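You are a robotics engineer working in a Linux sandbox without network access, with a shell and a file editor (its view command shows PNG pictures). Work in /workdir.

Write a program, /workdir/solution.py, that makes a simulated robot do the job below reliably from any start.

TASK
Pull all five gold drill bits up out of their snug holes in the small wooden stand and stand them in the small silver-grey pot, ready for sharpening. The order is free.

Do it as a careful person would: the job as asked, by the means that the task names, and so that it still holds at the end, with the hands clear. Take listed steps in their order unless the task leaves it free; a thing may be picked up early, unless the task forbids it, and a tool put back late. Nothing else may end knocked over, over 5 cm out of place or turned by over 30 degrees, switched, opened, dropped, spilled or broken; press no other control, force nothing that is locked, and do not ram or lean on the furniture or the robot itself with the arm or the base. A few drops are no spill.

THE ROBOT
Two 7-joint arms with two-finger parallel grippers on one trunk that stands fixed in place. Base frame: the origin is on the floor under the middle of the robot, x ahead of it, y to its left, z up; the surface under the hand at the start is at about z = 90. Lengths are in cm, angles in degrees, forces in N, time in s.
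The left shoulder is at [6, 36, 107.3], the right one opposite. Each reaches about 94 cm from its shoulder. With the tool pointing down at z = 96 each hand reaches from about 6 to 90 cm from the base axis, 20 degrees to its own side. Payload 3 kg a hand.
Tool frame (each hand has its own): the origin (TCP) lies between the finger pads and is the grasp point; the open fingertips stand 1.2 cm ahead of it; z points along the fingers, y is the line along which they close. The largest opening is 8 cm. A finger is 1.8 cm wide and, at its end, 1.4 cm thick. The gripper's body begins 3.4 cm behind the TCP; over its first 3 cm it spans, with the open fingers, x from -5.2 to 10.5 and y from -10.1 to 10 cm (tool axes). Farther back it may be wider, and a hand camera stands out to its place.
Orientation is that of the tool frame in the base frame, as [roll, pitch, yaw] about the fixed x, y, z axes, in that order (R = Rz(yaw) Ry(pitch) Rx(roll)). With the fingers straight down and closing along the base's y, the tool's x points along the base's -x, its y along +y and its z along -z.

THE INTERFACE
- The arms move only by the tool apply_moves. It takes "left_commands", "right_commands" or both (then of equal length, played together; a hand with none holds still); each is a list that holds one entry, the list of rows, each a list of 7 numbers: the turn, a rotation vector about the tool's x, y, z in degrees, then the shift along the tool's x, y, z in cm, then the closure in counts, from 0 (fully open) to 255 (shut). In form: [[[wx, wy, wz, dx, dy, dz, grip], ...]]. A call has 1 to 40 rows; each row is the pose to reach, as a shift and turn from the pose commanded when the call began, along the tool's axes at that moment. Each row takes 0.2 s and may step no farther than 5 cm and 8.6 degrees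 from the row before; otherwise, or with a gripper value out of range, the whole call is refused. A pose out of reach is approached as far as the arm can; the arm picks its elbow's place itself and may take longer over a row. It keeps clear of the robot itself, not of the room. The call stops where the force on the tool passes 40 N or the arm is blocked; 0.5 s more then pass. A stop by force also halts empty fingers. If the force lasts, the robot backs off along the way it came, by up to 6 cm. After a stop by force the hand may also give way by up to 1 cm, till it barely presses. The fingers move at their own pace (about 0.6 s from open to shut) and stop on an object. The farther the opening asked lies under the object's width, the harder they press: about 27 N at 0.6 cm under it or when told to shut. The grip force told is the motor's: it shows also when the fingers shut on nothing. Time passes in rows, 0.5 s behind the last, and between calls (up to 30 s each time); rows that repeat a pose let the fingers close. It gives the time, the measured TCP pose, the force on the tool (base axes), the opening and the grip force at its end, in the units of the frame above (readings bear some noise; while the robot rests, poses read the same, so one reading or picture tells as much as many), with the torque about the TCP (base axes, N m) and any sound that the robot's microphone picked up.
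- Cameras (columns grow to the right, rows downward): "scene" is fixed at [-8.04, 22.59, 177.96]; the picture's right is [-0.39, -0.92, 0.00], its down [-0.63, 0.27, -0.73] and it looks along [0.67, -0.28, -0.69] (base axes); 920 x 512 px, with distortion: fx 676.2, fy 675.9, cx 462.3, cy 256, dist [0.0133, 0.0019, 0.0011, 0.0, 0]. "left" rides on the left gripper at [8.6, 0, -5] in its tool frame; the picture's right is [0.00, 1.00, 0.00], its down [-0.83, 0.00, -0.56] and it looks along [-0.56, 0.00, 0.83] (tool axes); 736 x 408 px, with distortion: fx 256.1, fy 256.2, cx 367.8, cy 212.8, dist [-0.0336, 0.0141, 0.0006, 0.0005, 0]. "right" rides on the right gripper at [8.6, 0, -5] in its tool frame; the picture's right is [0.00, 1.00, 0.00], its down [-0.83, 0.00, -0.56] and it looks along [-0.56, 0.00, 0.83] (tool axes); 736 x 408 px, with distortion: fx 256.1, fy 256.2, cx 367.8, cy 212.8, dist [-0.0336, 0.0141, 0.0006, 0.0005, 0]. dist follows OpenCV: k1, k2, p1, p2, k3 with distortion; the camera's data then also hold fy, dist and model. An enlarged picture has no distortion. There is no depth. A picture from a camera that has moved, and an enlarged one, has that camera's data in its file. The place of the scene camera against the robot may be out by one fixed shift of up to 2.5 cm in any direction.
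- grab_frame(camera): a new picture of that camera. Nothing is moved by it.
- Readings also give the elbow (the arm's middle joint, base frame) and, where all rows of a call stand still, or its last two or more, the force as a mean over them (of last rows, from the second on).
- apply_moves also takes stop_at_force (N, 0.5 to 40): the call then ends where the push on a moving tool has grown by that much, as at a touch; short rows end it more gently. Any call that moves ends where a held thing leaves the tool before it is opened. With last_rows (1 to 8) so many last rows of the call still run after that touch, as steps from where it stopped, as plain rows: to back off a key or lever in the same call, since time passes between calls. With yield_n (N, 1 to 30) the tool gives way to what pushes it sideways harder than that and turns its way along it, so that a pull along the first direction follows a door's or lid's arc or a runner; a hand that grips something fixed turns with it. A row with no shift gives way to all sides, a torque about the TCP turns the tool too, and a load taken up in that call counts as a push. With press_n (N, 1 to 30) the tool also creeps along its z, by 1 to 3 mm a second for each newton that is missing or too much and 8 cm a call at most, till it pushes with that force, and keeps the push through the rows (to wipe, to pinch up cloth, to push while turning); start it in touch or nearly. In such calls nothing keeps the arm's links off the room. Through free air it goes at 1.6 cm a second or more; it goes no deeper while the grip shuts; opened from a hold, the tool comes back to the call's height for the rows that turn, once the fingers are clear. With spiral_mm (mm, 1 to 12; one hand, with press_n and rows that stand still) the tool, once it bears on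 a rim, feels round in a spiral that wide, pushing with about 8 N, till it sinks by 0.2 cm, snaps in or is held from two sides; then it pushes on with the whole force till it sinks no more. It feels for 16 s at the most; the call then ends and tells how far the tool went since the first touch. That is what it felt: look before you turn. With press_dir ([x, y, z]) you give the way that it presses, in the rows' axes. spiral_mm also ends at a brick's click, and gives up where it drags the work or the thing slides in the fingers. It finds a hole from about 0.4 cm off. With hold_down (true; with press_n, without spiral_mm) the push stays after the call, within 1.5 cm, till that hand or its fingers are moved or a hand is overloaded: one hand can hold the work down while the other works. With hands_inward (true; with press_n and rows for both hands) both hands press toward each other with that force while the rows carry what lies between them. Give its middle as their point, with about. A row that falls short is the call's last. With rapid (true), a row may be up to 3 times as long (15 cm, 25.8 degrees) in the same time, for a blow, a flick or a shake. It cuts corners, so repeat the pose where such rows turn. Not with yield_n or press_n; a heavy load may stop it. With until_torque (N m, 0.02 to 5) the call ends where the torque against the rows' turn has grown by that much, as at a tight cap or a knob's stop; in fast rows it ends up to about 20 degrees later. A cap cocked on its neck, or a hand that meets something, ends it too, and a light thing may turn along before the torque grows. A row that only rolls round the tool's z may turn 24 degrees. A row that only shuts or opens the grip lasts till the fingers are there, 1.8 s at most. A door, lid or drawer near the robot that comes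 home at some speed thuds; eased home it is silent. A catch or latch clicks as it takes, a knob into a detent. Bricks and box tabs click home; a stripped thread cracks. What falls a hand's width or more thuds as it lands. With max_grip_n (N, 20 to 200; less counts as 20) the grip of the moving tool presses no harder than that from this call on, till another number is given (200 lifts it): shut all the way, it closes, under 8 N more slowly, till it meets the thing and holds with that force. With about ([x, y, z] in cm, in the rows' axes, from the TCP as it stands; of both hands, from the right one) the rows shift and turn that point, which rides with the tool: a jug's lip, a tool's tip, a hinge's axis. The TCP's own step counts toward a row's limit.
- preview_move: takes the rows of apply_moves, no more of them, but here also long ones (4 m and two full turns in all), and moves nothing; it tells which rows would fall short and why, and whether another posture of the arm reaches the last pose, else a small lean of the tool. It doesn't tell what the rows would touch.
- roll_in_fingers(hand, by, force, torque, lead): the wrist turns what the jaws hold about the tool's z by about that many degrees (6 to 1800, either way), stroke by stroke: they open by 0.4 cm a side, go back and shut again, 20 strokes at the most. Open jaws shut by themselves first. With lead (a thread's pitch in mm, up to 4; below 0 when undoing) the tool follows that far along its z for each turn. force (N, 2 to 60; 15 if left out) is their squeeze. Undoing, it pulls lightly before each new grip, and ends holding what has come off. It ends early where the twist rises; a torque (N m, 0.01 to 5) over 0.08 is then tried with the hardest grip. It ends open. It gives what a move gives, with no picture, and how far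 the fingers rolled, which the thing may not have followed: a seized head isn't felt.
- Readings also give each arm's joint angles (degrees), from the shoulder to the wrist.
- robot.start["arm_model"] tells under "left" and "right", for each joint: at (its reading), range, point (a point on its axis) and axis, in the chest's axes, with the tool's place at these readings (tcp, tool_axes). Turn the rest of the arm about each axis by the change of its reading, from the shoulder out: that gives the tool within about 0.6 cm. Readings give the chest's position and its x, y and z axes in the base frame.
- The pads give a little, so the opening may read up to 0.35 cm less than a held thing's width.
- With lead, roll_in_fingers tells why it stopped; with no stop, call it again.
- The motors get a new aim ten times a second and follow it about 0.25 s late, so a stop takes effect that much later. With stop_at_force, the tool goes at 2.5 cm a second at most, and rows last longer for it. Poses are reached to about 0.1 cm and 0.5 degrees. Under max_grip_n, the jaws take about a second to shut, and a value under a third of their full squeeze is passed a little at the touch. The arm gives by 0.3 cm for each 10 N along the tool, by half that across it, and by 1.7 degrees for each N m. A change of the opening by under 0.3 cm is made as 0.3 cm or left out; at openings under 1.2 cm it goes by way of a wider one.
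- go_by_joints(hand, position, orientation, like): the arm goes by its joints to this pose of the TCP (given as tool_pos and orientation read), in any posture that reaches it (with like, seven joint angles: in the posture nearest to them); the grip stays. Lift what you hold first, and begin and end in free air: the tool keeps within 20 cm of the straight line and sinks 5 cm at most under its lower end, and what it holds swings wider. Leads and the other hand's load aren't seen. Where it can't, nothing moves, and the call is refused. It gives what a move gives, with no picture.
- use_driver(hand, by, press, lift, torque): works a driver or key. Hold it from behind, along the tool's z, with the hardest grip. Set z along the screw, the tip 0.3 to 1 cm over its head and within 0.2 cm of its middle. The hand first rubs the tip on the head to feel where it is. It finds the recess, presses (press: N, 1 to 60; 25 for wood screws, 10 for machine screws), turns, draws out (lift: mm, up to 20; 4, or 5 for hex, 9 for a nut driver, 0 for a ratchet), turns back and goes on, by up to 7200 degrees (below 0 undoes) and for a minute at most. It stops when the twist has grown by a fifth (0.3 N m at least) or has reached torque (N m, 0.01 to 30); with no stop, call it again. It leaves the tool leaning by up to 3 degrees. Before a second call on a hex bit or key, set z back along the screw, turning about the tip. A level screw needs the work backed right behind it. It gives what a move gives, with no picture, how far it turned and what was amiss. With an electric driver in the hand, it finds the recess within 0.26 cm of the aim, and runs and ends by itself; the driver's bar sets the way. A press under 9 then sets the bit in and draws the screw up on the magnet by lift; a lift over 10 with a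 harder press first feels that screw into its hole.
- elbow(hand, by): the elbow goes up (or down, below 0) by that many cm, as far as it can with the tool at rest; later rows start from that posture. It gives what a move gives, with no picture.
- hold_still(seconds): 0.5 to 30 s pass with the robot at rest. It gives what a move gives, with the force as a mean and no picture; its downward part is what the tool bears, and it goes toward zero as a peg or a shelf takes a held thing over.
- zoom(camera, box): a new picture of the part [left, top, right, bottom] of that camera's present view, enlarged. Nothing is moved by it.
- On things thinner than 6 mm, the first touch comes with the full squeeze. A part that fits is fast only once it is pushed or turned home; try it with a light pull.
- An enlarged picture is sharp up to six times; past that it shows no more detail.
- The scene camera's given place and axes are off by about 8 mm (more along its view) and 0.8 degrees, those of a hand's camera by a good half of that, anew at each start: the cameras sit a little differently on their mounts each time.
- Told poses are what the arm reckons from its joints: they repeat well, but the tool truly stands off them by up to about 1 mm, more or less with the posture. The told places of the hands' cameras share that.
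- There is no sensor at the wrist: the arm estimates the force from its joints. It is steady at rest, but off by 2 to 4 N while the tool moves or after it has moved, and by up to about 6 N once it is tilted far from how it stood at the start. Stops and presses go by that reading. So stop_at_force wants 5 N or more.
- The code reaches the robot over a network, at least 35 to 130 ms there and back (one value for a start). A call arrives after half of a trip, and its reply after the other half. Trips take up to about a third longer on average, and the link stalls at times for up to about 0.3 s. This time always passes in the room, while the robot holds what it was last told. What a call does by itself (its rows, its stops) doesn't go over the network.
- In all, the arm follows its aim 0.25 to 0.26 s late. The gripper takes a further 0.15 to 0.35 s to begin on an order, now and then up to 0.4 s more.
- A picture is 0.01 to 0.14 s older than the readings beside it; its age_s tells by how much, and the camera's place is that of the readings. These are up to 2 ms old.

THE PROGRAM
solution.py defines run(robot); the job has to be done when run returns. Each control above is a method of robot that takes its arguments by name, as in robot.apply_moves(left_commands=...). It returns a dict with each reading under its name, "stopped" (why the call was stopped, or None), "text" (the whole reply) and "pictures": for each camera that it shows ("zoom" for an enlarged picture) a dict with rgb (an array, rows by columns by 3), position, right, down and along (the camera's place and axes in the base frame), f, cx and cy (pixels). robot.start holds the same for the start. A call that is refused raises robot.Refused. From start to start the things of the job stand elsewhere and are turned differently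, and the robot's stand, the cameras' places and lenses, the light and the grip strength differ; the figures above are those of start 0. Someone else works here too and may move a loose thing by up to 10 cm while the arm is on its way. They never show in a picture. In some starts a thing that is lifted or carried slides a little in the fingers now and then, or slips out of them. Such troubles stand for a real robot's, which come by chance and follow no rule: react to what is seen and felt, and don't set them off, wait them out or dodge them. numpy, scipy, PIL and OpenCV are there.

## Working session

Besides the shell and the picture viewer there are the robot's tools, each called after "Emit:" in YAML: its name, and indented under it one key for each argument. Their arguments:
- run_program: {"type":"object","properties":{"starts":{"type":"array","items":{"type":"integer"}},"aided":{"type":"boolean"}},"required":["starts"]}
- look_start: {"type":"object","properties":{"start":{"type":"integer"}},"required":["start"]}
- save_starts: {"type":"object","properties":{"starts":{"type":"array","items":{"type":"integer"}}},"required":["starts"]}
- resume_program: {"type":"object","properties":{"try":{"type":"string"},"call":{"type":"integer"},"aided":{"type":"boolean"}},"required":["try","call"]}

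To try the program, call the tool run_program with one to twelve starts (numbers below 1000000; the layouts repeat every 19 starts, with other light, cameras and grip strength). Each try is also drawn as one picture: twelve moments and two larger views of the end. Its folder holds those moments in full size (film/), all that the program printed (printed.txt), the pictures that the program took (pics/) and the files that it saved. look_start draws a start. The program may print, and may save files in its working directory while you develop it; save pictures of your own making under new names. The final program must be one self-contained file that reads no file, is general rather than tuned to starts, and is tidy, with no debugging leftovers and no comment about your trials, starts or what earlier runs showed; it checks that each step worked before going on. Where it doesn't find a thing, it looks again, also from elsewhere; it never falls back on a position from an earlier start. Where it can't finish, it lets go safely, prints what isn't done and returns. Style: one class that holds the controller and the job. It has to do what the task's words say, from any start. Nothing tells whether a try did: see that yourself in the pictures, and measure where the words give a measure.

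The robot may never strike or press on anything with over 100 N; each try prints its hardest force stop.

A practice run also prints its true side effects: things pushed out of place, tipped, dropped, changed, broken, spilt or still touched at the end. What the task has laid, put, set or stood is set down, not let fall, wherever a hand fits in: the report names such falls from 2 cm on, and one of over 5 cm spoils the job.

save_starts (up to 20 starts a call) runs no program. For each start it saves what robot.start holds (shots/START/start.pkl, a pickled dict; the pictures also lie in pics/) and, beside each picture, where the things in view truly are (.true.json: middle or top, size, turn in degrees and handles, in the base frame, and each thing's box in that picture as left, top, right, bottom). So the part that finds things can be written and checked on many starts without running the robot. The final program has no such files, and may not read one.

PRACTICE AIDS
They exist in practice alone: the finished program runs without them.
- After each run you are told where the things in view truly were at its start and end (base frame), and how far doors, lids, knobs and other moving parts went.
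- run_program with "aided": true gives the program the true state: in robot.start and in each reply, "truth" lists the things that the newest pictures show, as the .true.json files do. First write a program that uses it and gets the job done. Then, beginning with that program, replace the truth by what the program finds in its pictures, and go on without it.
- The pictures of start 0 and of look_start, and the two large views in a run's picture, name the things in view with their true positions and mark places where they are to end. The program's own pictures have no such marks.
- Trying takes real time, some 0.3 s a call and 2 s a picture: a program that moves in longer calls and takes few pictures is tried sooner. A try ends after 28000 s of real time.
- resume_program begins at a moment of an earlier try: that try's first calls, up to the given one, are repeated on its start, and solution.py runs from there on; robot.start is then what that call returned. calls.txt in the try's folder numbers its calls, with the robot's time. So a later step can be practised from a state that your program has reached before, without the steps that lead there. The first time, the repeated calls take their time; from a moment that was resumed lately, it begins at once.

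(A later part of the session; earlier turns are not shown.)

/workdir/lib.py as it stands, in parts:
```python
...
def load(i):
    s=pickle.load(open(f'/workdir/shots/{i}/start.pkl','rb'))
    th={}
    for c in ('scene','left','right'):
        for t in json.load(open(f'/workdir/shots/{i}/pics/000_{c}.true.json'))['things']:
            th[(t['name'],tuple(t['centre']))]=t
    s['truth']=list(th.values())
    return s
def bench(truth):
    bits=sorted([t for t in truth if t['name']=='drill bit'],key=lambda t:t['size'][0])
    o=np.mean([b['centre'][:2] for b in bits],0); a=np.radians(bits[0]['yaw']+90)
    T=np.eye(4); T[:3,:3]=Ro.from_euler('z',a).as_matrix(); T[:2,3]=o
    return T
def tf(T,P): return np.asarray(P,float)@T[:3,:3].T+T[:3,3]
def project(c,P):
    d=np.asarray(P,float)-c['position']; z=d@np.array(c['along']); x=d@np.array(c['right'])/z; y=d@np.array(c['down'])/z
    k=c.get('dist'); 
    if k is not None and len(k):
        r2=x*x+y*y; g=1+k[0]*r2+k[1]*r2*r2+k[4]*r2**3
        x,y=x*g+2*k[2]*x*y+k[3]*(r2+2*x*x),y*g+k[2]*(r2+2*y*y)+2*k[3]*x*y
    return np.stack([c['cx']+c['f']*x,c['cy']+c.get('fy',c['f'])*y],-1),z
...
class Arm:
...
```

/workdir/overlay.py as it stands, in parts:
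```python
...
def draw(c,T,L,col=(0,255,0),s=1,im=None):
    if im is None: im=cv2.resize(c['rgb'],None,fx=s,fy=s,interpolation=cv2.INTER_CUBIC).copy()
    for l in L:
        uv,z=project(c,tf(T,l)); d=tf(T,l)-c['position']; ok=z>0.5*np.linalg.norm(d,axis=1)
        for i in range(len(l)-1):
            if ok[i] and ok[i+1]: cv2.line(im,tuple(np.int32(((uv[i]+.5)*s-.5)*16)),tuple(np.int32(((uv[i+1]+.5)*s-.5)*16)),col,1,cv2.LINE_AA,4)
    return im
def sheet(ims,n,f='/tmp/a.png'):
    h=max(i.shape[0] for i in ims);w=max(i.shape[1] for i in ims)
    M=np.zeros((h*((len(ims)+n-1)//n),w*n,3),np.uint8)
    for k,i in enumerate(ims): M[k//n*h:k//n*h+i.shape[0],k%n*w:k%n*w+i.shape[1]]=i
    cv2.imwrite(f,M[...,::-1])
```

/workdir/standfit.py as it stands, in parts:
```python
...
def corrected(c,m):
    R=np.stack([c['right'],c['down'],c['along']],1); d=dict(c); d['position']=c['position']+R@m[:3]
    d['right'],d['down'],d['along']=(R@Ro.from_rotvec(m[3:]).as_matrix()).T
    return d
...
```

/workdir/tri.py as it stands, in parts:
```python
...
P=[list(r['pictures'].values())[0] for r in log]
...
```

View /tmp/a.png

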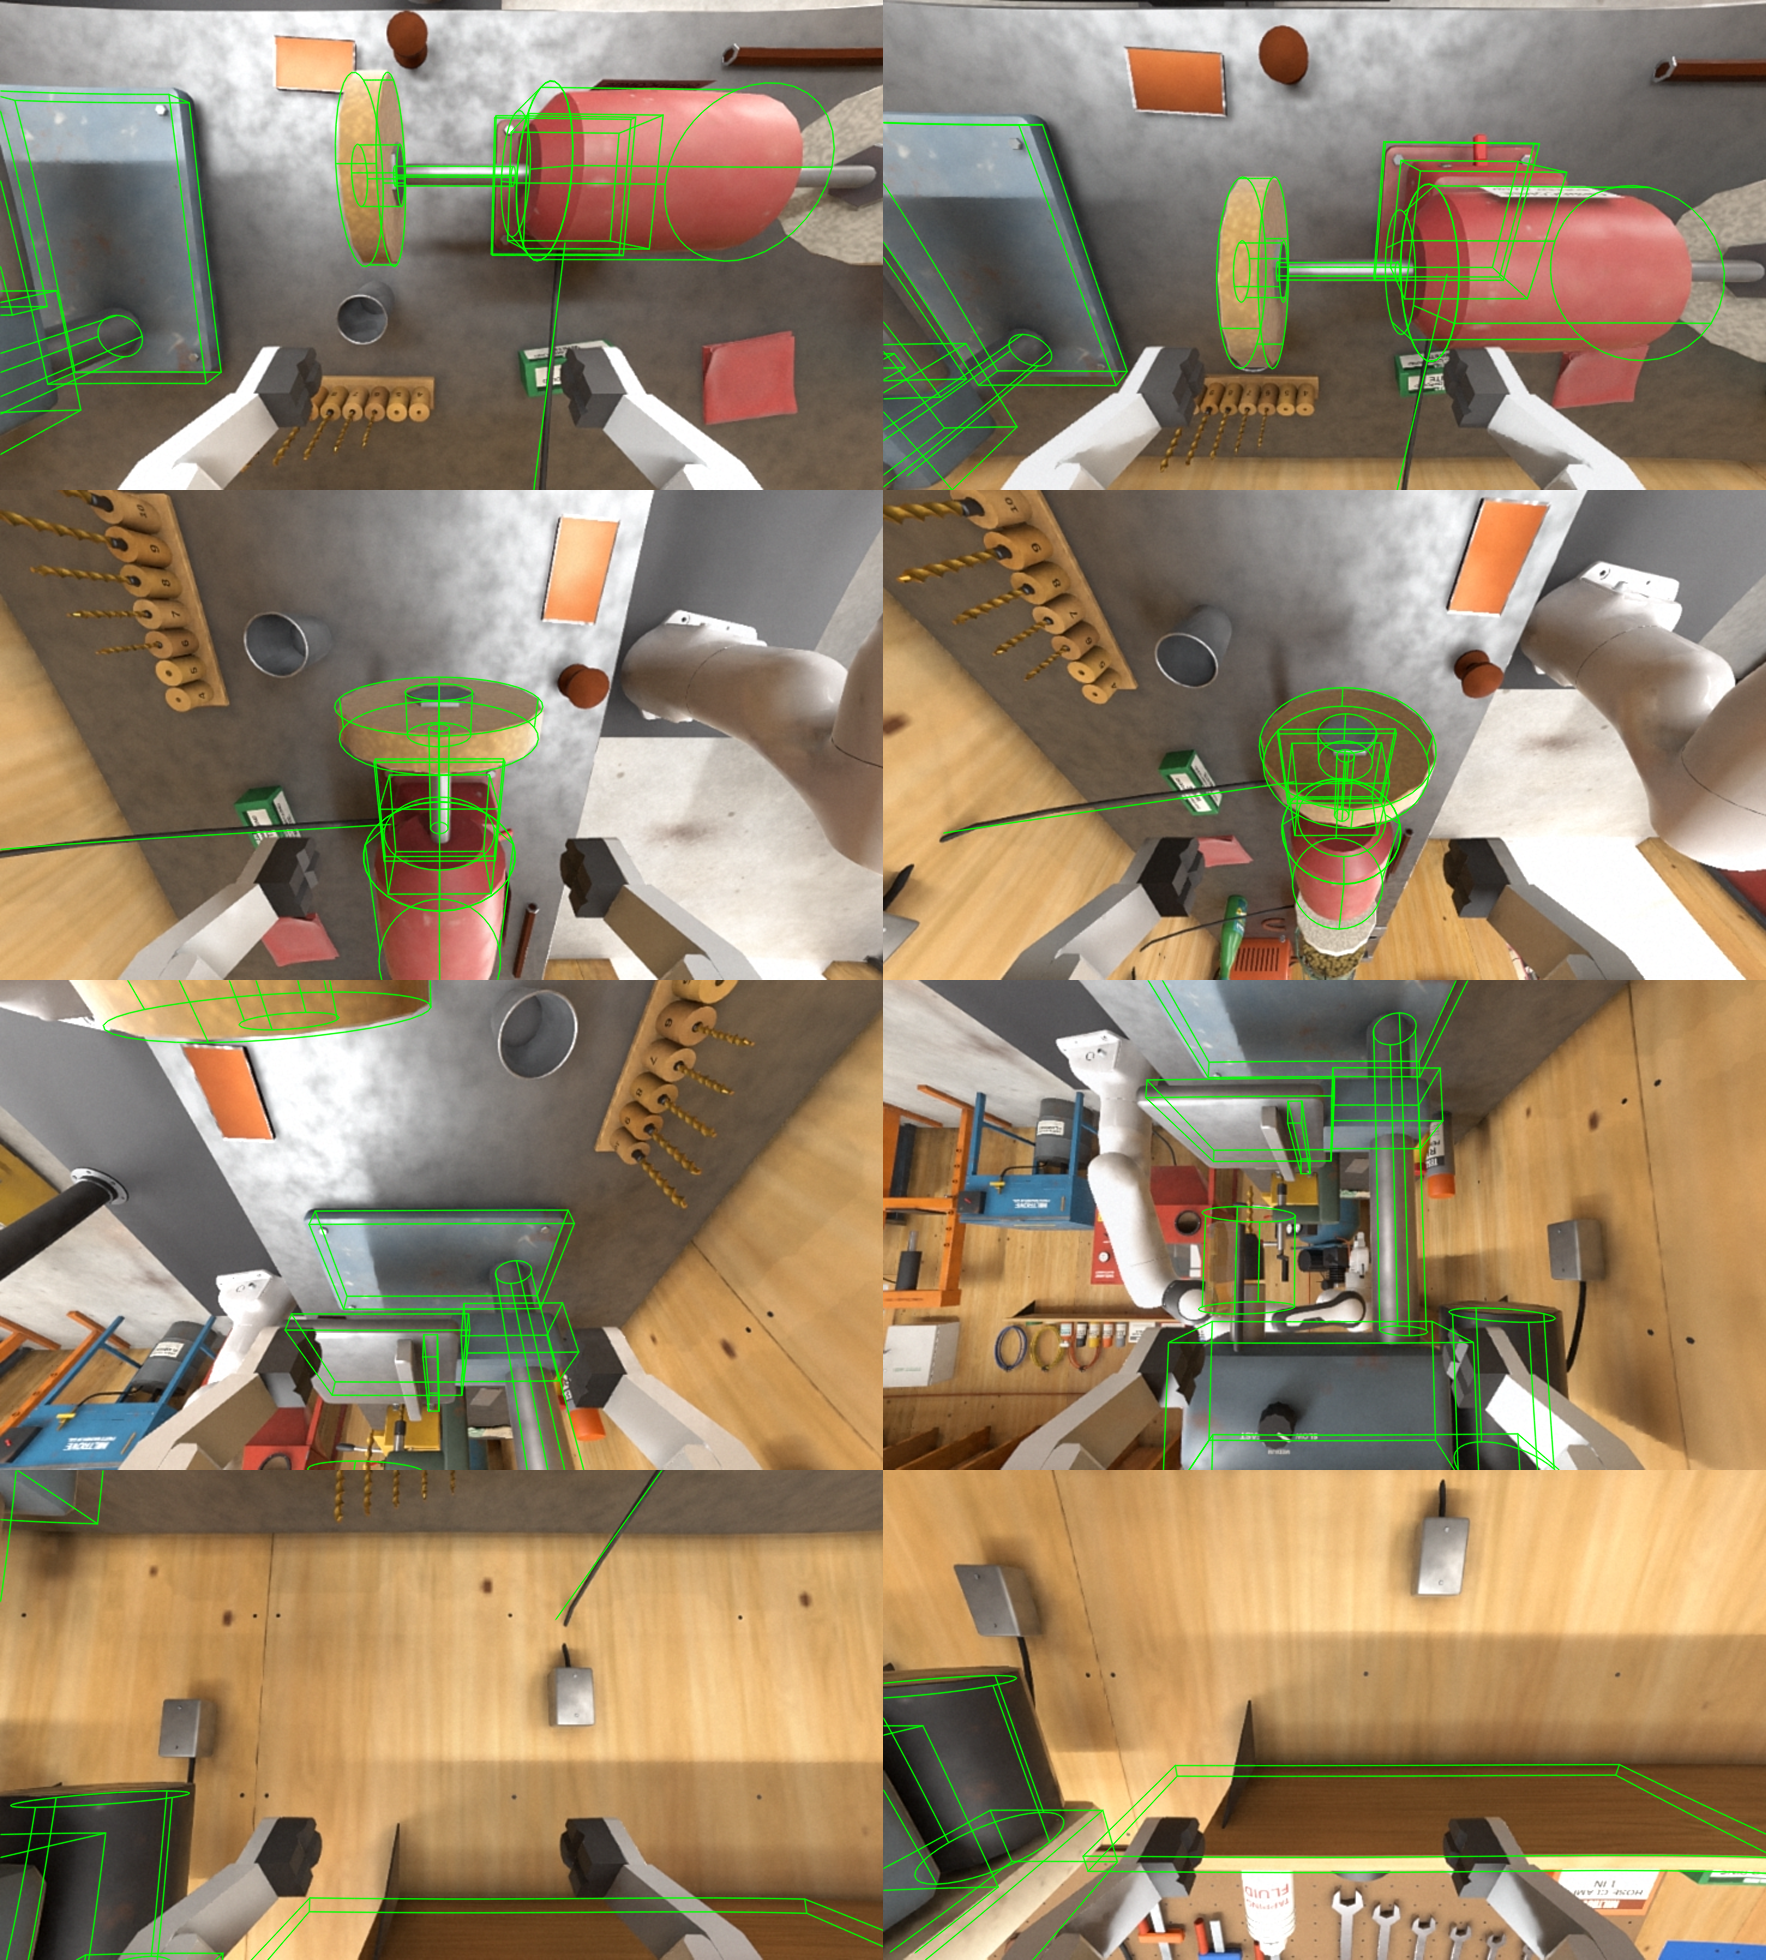

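```bash
cd /workdir; cat > armmodel.py <<'E'
from lib import *
def unit(v): return v/np.linalg.norm(v,axis=-1,keepdims=True)
def link_balls(pt,ax):
    S,P3,E,W,F=pt[0],pt[2],pt[3],pt[4],pt[6]
    up=unit(P3-S); fore=ax[4]*np.sign(ax[4]@(W-E)); back=ax[6]*np.sign(ax[6]@(W-F)); J=F+10.7*back; P4=W-38.4*fore
    B=[]
    B+=[(1,S+k*ax[1],6.2) for k in(-7,-2.5,2.5,7)]
    B+=[(1,S+k*up,6.3) for k in(9,14,19)]
    B+=[(2,S+k*up,6) for k in(23,)]+[(2,(S+25*up+E)/2+k*ax[3],5.5) for k in (-3,3)]
    B+=[(3,E+k*ax[3],5.7) for k in(-6,-2,2,6)]
    B+=[(3,(P4+7*fore+E)/2+k*ax[3],5.5) for k in (-3,3)]+[(3,P4+k*fore,6) for k in(9,13)]
    B+=[(4,W-a*fore+SG*b*ax[5],r) for a,b,r in((22,0,6),(18,3,5.5),(14,6.5,4.3),(10.5,8,4),(7,8.5,4.3),(3.5,8,5),(0,7.5,5.7),(0,4,5.7))]
    B+=[(5,W+SG*0*ax[5],5.4),(5,(W+J)/2,5.2)]+[(5,J+k*back,5) for k in(-1,3.5)]
    return B
SG=-1
def hand_balls(w):
    B=[(x,y,-4.3,.85) for x in(-1,1) for y in np.linspace(-9.4,9.4,17)]
    B+=[(0,y,z,r) for z,r in((-6,2.2),(-8.7,2.7)) for y in np.linspace(-10.5+r,10.5-r,9)]
    B+=[(x,y,z,1.2) for x in(-1.1,1.1) for y in(-9.2,9.2) for z in (-6,-8,-10)]
    B+=[(-4.25,y,z,1.45) for y in(-.7,.7) for z in(-5.7,-7.5)]+[(9.4,0,-6.8,2.1)]+[(x,0,-10.7+.4*x,.85) for x in(3.5,5,6.5)]
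    B+=[(0,0,-13.8,4.9),(0,-8,-11.8,2.6)]+[(x,y,-13.6,2.5) for x in(-1.3,1.3) for y in(4.5,7)]
    for s in(-1,1):
        B+=[(x,s*(w/2+.72),z,.75) for x in(-.35,.35) for z in(.55,-.1)]+[(0,s*(w/2+1.5),-1.5,1.05),(0,s*(w/2+1.7),-2.8,1.15)]
    return np.array(B,float)
if __name__=='__main__':
    from overlay import sheet
    ims=[]
    for i,h,box in((36,'left',(380,0,920,400)),(12,'right',(150,0,690,400)),(7,'right',(0,112,920,512)),(6,'left',(120,0,920,400))):
        s=load(i); c=s['pictures']['scene']; im=c['rgb'].copy()
        for h in('left','right'):
            A=Arm(s,h); B=[(p,r) for _,p,r in link_balls(A.pt,A.ax)]+[(A.tcp+A.R@b[:3],b[3]) for b in hand_balls(8)]
            m=np.zeros(im.shape[:2],np.uint8)
            for p,r in B:
                uv,z=project(c,p[None])
                if z[0]<12: continue
                d=unit(p-c['position']); e=unit(np.cross(d,[0,0,1])); f=np.cross(d,e); t=np.linspace(0,6.28,30)[:,None]
                cv2.fillConvexPoly(m,np.int32(project(c,p+r*(e*np.cos(t)+f*np.sin(t)))[0].clip(-3000,3000)),1)
            cv2.drawContours(im,cv2.findContours(m,cv2.RETR_LIST,cv2.CHAIN_APPROX_NONE)[0],-1,(0,255,0),1)
        ims.append(cv2.resize(im,None,fx=.8,fy=.8,interpolation=cv2.INTER_AREA))
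    sheet(ims,2)
E
python3 armmodel.py
```

```text
(no output)
```

View /tmp/a.png

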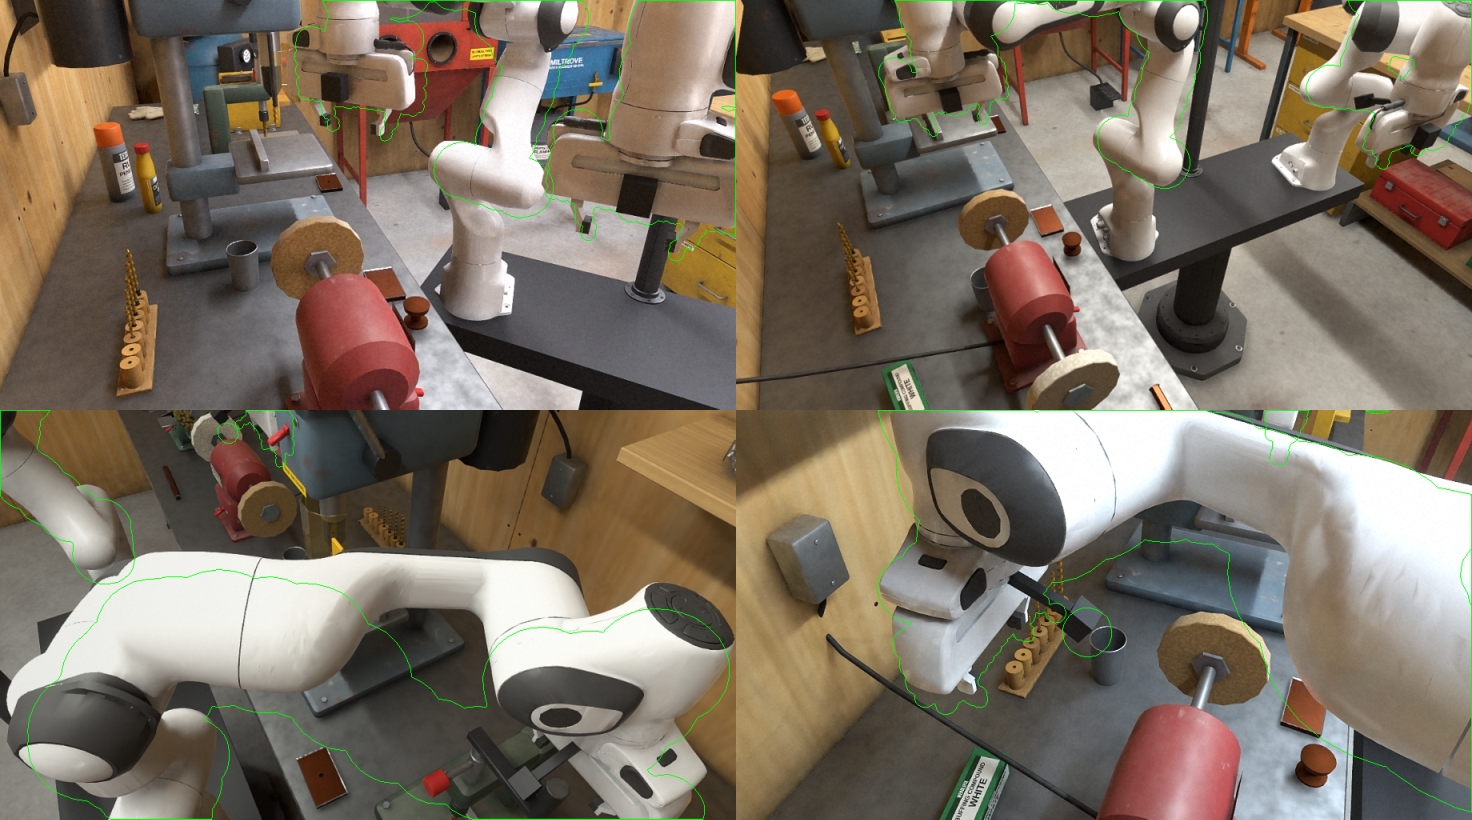

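```bash
cd /workdir; cat > plan_dev.py <<'E'
from lib import *
import armmodel
from armmodel import unit
BOXES=np.array([(-52,19,-130,130,80,90),(19,40,-130,130,80,200),(-2.5,19,-16,130,149.5,190),(4,19,-6,-4,141,150),
 (-41,-3,-40,-18,90,93),(-39,-19,-39,-19,106,109),(-26.5,-24,-38,-20,109,111.5),(-19,-6,-33.5,-24.5,102,109),(-37,-4,-35.5,-22.5,134.5,152),(-37.5,9,-37,-21,151,162),
 (-27,-23,-23,-20,141,145),(-41,-36,-31,-27,141,147),(-39,-21,22,40,90,91),(-37,-23,24,38,91,100),(-38,-35,25,37,105,112),(-40,-37,30,32,93.5,97),
 (-2.5,2.5,-8,14,90,90.8),(-1.4,1.4,-7.4,13.4,90,94.8),(-50,-40,-5,3,90,91),(-12,2,26,40,90,94)],float)
# cylinders: axis, centre, radius, half length
CYL=[(1,(-30,10,106),7.5,1.25),(1,(-30,10,106),2.6,1.75),(1,(-30,31,106),.85,21),(1,(-30,31,106),6.6,7.6),(1,(-30,31,106),5.3,9),(1,(-30,52,106),7.5,1.5),
 (2,(-10.5,-29,114),3.1,21),(2,(2.5,-29,142),6.5,10),(2,(-30,-29,127),6.8,8),(2,(-47,11,92.4),2.4,2.4)]
def sdf(P):
    d=np.full(P.shape[:-1],99.,np.float32)
    for b in BOXES:
        q=abs(P-(b[::2]+b[1::2])/2)-(b[1::2]-b[::2])/2
        d=np.minimum(d,np.linalg.norm(np.maximum(q,0),axis=-1)+np.minimum(q.max(-1),0))
    for ax,c,r,h in CYL:
        e=P-c; a=abs(e[...,ax])-h; b=np.sqrt((e*e).sum(-1)-e[...,ax]**2+1e-9)-r
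        d=np.minimum(d,np.hypot(np.maximum(a,0),np.maximum(b,0))+np.minimum(np.maximum(a,b),0))
    return d
def rot(ax,a):
    K=np.cross(np.eye(3),ax); return np.eye(3)+np.sin(a)[:,None,None]*K+(1-np.cos(a))[:,None,None]*(K@K)
class BArm:
    def __init__(s,start,h,T):
        A=Arm(start,h); Ti=np.linalg.inv(T); s.pt=tf(Ti,A.pt); s.ax=A.ax@T[:3,:3]; s.tcp=tf(Ti,A.tcp); s.R=T[:3,:3].T@A.R; s.at=A.at; s.rng=A.rng
        s.sg=A.ax[0,2]; armmodel.SG=s.sg; B=armmodel.link_balls(s.pt,s.ax); s.bl=np.array([b[0] for b in B]); s.bp=np.array([b[1] for b in B]); s.br=np.array([b[2] for b in B])
    def fk(s,q):
        n=len(q); R=np.tile(np.eye(3),(n,1,1)); t=np.zeros((n,3)); Rs=[];ts=[]
        for i in range(7):
            Q=rot(s.ax[i],q[:,i]-s.at[i]); t=t+np.einsum('nij,nj->ni',R,s.pt[i]-Q@s.pt[i]); R=R@Q; Rs.append(R); ts.append(t)
        return np.stack(Rs,1),np.stack(ts,1)
    def ik(s,q,p,Rg,it=40):
        lo,hi=s.rng[:,0]+.15,s.rng[:,1]-.15
        for k in range(it):
            R,t=s.fk(q); a=R[:,6]@s.tcp+t[:,6]; A=np.einsum('nkij,kj->nki',R,s.ax); P=np.einsum('nkij,kj->nki',R,s.pt)+t
            e=np.hstack([(p-a)/30,Ro.from_matrix(Rg@(R[:,6]@s.R).transpose(0,2,1)).as_rotvec()])
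            J=np.concatenate([np.cross(A,a[:,None]-P)/30,A],2)
            dq=(J@np.linalg.solve(J.transpose(0,2,1)@J+.002*np.eye(6),e[...,None]))[...,0]
            q=np.clip(q+dq/np.maximum(1,abs(dq).max(1,keepdims=True)/.4),lo,hi)
        return q,abs(e).max(1)<.003
    def balls(s,q):
        R,t=s.fk(q); return np.einsum('nkij,kj->nki',R[:,s.bl],s.bp)+t[:,s.bl]
def place_candidates(n,pot,L,d,rng,drop=0,phis=None):
    def disc(r): a=rng.uniform(0,6.283,n); return np.stack([np.cos(a),np.sin(a)],1)*r*np.sqrt(rng.uniform(.2,1,n))[:,None]
    foot=np.c_[pot+disc(2-d/2),np.full(n,90.4)]; rim=np.c_[pot+disc(2.3-d/2),np.full(n,98.5)]; a=unit(rim-foot)
    roll=rng.uniform(0,6.283,n); phi=np.radians(rng.uniform(-90,90,n) if phis is None else rng.choice(phis,n))
    y=unit(np.cross(a,np.c_[np.cos(roll),np.sin(roll),0*roll])); x0=np.cross(y,-a)
    z=-a*np.cos(phi)[:,None]+x0*np.sin(phi)[:,None]; x=np.cross(y,z)
    return foot+a*(L-.7+drop),np.stack([x,y,z],2),a,phi
if __name__=='__main__':
    rng=np.random.default_rng(0)
    for i,h in((13,'left'),(15,'left'),(12,'right'),(14,'right'),(18,'left'),(16,'left'),(10,'left'),(5,'left')):
        s=load(i); T=bench(s['truth']); A=BArm(s,h,T); pot=tf(np.linalg.inv(T),[t['centre'] for t in s['truth'] if 'pot' in t['name']][0])[:2]
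        for L,d,drop in((10.3,.6,0),(10.3,.6,1.5),(10.3,.6,3.5),(13.5,1,0)):
            H=armmodel.hand_balls(d+.8); H[:,1]*=-A.sg
            p,R,a,phi=place_candidates(6000,pot,L,d,rng,drop)
            HP=np.einsum('nij,kj->nki',R,H[:,:3])+p[:,None]
            c=(sdf(HP)-H[:,3]).min(1); k=np.flatnonzero(c>-.3); k=k[np.argsort(-c[k])[:700]]; p,R,a,phi,HP,c=p[k],R[k],a[k],phi[k],HP[k],c[k]
            for t in (2,4,6,8,10):
                c=np.minimum(c,(sdf(HP+t*a[:,None])-H[:,3]).min(1))
            for t in np.arange(0,10,1.): c=np.minimum(c,sdf(p+t*a)-d/2)
            k=np.argsort(-c)[:200]; k=k[c[k]>0]
            if not len(k): print(i,L,drop,'none'); continue
            kk=np.repeat(k,8); q,ok=A.ik(rng.uniform(A.rng[:,0]*.7,A.rng[:,1]*.8,(len(kk),7)),p[kk],R[kk])
            q2,ok2=A.ik(q,p[kk]+10*a[kk],R[kk],10)
            ca=np.minimum((sdf(A.balls(q))-A.br).min(1),(sdf(A.balls(q2))-A.br).min(1))
            tot=np.where(ok&ok2,np.minimum(c[kk],ca-.7),-9); j=tot.argmax(); m=kk[j]
            print(i,pot,L,drop,'hand best %.2f'%c.max(),'with arm %.2f'%tot[j],'phi %d lean %d'%(np.degrees(phi[m]),np.degrees(np.arccos(a[m,2]))),'z',R[m,:,2],'x',R[m,:,0],'n>.5:',len(set(kk[tot>.5])))
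E
time python3 plan_dev.py
```

```text
13 [-34.05   6.99] 10.3 0 hand best 2.53 with arm 2.38 phi -25 lean 18 z [ 0.22  0.63 -0.74] x [-0.04 -0.75 -0.66] n>.5: 99
13 [-34.05   6.99] 10.3 1.5 hand best 3.06 with arm 2.54 phi -44 lean 7 z [ 0.09  0.79 -0.61] x [-0.04 -0.61 -0.79] n>.5: 100
13 [-34.05   6.99] 10.3 3.5 hand best 3.33 with arm 3.14 phi -32 lean 21 z [ 0.29  0.75 -0.59] x [-0.36 -0.49 -0.8 ] n>.5: 87
13 [-34.05   6.99] 13.5 0 hand best 3.28 with arm 2.96 phi -17 lean 19 z [-0.06  0.59 -0.8 ] x [-0.05 -0.8  -0.59] n>.5: 88
15 10.3 0 none
15 [-33.55  12.7 ] 10.3 1.5 hand best 0.33 with arm 0.33 phi 67 lean 18 z [ 0.97 -0.09 -0.21] x [0.22 0.26 0.94] n>.5: 0
15 [-33.55  12.7 ] 10.3 3.5 hand best 0.96 with arm 0.96 phi 7 lean 11 z [ 0.2  -0.11 -0.97] x [ 0.02 -0.99  0.11] n>.5: 5
15 [-33.55  12.7 ] 13.5 0 hand best 0.45 with arm 0.30 phi 15 lean 13 z [ 0.19 -0.3  -0.93] x [-0.14 -0.95  0.28] n>.5: 0
12 [-24.5  17.6] 10.3 0 hand best 3.19 with arm 3.19 phi 63 lean 13 z [-0.97 -0.01 -0.25] x [-0.25 -0.09  0.96] n>.5: 63
12 [-24.5  17.6] 10.3 1.5 hand best 3.79 with arm 3.79 phi 58 lean 18 z [-0.97 -0.03 -0.25] x [-0.24 -0.16  0.96] n>.5: 88
12 [-24.5  17.6] 10.3 3.5 hand best 3.86 with arm 3.65 phi 35 lean 19 z [-0.82 -0.05 -0.57] x [-0.58  0.01  0.82] n>.5: 100
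12 [-24.5  17.6] 13.5 0 hand best 3.45 with arm 3.45 phi -34 lean 20 z [-0.82 -0.04 -0.57] x [ 0.57  0.06 -0.82] n>.5: 97
14 [-24.2  17.6] 10.3 0 hand best 2.81 with arm 2.72 phi 42 lean 23 z [-0.89  0.18 -0.42] x [-0.42 -0.    0.91] n>.5: 22
14 [-24.2  17.6] 10.3 1.5 hand best 4.02 with arm 2.68 phi 45 lean 6 z [-0.77 -0.02 -0.63] x [-0.63 -0.08  0.77] n>.5: 32
14 [-24.2  17.6] 10.3 3.5 hand best 3.53 with arm 2.23 phi 8 lean 22 z [-0.36 -0.04 -0.93] x [ 0.09 -1.    0.01] n>.5: 69
14 [-24.2  17.6] 13.5 0 hand best 3.69 with arm 2.44 phi 18 lean 19 z [-0.61 -0.01 -0.79] x [-0.79 -0.12  0.61] n>.5: 47
18 [-19.9  11.9] 10.3 0 hand best 5.01 with arm 3.94 phi 37 lean 17 z [-0.74  0.34 -0.58] x [-0.47  0.35  0.81] n>.5: 101
18 [-19.9  11.9] 10.3 1.5 hand best 4.86 with arm 4.30 phi -26 lean 17 z [-0.7   0.06 -0.71] x [ 0.71 -0.03 -0.7 ] n>.5: 81
18 [-19.9  11.9] 10.3 3.5 hand best 4.93 with arm 4.51 phi -13 lean 21 z [-0.57  0.06 -0.82] x [ 0.81 -0.09 -0.57] n>.5: 62
18 [-19.9  11.9] 13.5 0 hand best 4.89 with arm 4.12 phi -24 lean 15 z [-0.63  0.08 -0.77] x [ 0.78  0.11 -0.62] n>.5: 67
16 [-31.1 -10.9] 10.3 0 hand best 5.89 with arm 5.31 phi -22 lean 19 z [ 0.25 -0.46 -0.85] x [ 0.25  0.88 -0.4 ] n>.5: 147
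16 [-31.1 -10.9] 10.3 1.5 hand best 5.85 with arm 5.48 phi -22 lean 10 z [ 0.26 -0.4  -0.88] x [-0.16  0.88 -0.45] n>.5: 163
16 [-31.1 -10.9] 10.3 3.5 hand best 5.91 with arm 5.91 phi 35 lean 5 z [ 0.37 -0.49 -0.78] x [ 0.34 -0.71  0.61] n>.5: 176
16 [-31.1 -10.9] 13.5 0 hand best 6.13 with arm 6.12 phi -27 lean 6 z [ 0.28 -0.41 -0.87] x [-0.29  0.83 -0.48] n>.5: 179
10 [-44.84 -17.8 ] 10.3 0 hand best 7.70 with arm 7.70 phi -32 lean 16 z [ 0.72 -0.03 -0.69] x [-0.68 -0.23 -0.7 ] n>.5: 183
10 [-44.84 -17.8 ] 10.3 1.5 hand best 8.38 with arm 8.38 phi 38 lean 22 z [ 0.82 -0.29 -0.5 ] x [ 0.41 -0.32  0.85] n>.5: 172
10 [-44.84 -17.8 ] 10.3 3.5 hand best 8.44 with arm 8.44 phi 34 lean 21 z [ 0.82 -0.1  -0.57] x [ 0.56 -0.09  0.82] n>.5: 176
10 [-44.84 -17.8 ] 13.5 0 hand best 8.19 with arm 8.19 phi -25 lean 17 z [ 0.64 -0.23 -0.73] x [-0.69  0.23 -0.68] n>.5: 183
5 [-14.04 -13.22] 10.3 0 hand best 7.56 with arm 7.56 phi -28 lean 6 z [-0.11 -0.57 -0.82] x [ 0.12  0.81 -0.58] n>.5: 182
5 [-14.04 -13.22] 10.3 1.5 hand best 8.42 with arm 8.30 phi 48 lean 5 z [-0.35 -0.74 -0.58] x [-0.25 -0.52  0.82] n>.5: 190
5 [-14.04 -13.22] 10.3 3.5 hand best 8.87 with arm 8.43 phi 45 lean 17 z [-0.54 -0.66 -0.53] x [-0.53 -0.23  0.82] n>.5: 191
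5 [-14.04 -13.22] 13.5 0 hand best 8.55 with arm 8.55 phi 45 lean 9 z [-0.43 -0.67 -0.61] x [-0.44 -0.43  0.78] n>.5: 189
real	1m13.289s
user	1m10.215s
sys	0m1.247s
```

```bash
cd /workdir; cat > potfit.py <<'E'
from lib import *
from standfit import corrected
from scipy.optimize import least_squares
from scipy.ndimage import map_coordinates
m=np.r_[0.012,0.188,0.033,np.radians([0.028,0.095,-0.052])]
log=pickle.load(open('survey0.pkl','rb')); P=[list(r['pictures'].values())[0] for r in log]
ph=pickle.load(open('phys0.pkl','rb')); Q=[l[1]['pictures']['left'] for l in ph]
S=pickle.load(open('survey1.pkl','rb'))
V=[corrected(c,m) for c in [P[0],Q[3],Q[4],Q[9],S[0],S[2],S[3],S[4]]]
a=np.linspace(0,6.283,60,endpoint=False); C=np.stack([np.cos(a),np.sin(a),0*a],1)
x=np.array([60.45,29.85,98.4,2.85])
for reach in(5,3,3):
    M=[]
    for c in V:
        g=cv2.GaussianBlur(c['rgb'].astype('f').mean(-1),(0,0),.7)
        uv=project(c,x[:3]+x[3]*C)[0]; t=np.roll(uv,1,0)-np.roll(uv,-1,0); n=t[:,::-1]*[1,-1]/np.linalg.norm(t,axis=1)[:,None]
        s=np.arange(-reach,reach+.1,.2); f=lambda o:map_coordinates(g,(uv[:,None]+(s+o)[None,:,None]*n[:,None]).transpose(2,0,1)[::-1],order=1)
        r=2*f(0)-f(-2)-f(2); k=r.argmax(1); ok=r.max(1)>12
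        M.append((ok,uv+s[k][:,None]*n,n))
    o=least_squares(lambda x:np.concatenate([((project(c,x[:3]+x[3]*C)[0]-uv)*n).sum(1)[ok] for c,(ok,uv,n) in zip(V,M)]),x,loss='cauchy',f_scale=.5); x=o.x
print(x.round(3),np.median(abs(o.fun)),[m[0].sum() for m in M])
from overlay import *
I=np.eye(4); L=[x[:3]+2.97*C,np.r_[x[:2],90]+2.45*C,np.r_[x[:2],90.4]+2.2*C]
ims=[]
for c in (V[0],V[2],V[5],V[7]):
    im=draw(c,I,[l[k:k+2] for l in L for k in range(0,58,4)],s=3); u=np.int32(project(c,np.r_[x[:2],95][None])[0][0]*3); ims.append(im[max(0,u[1]-200):u[1]+200,max(0,u[0]-170):u[0]+170])
sheet(ims,4)
E
python3 potfit.py
```

```text
[60.38 29.84 98.42  2.9 ] 0.20271513310164707 [np.int64(60), np.int64(59), np.int64(45), np.int64(58), np.int64(60), np.int64(60), np.int64(60), np.int64(60)]
```

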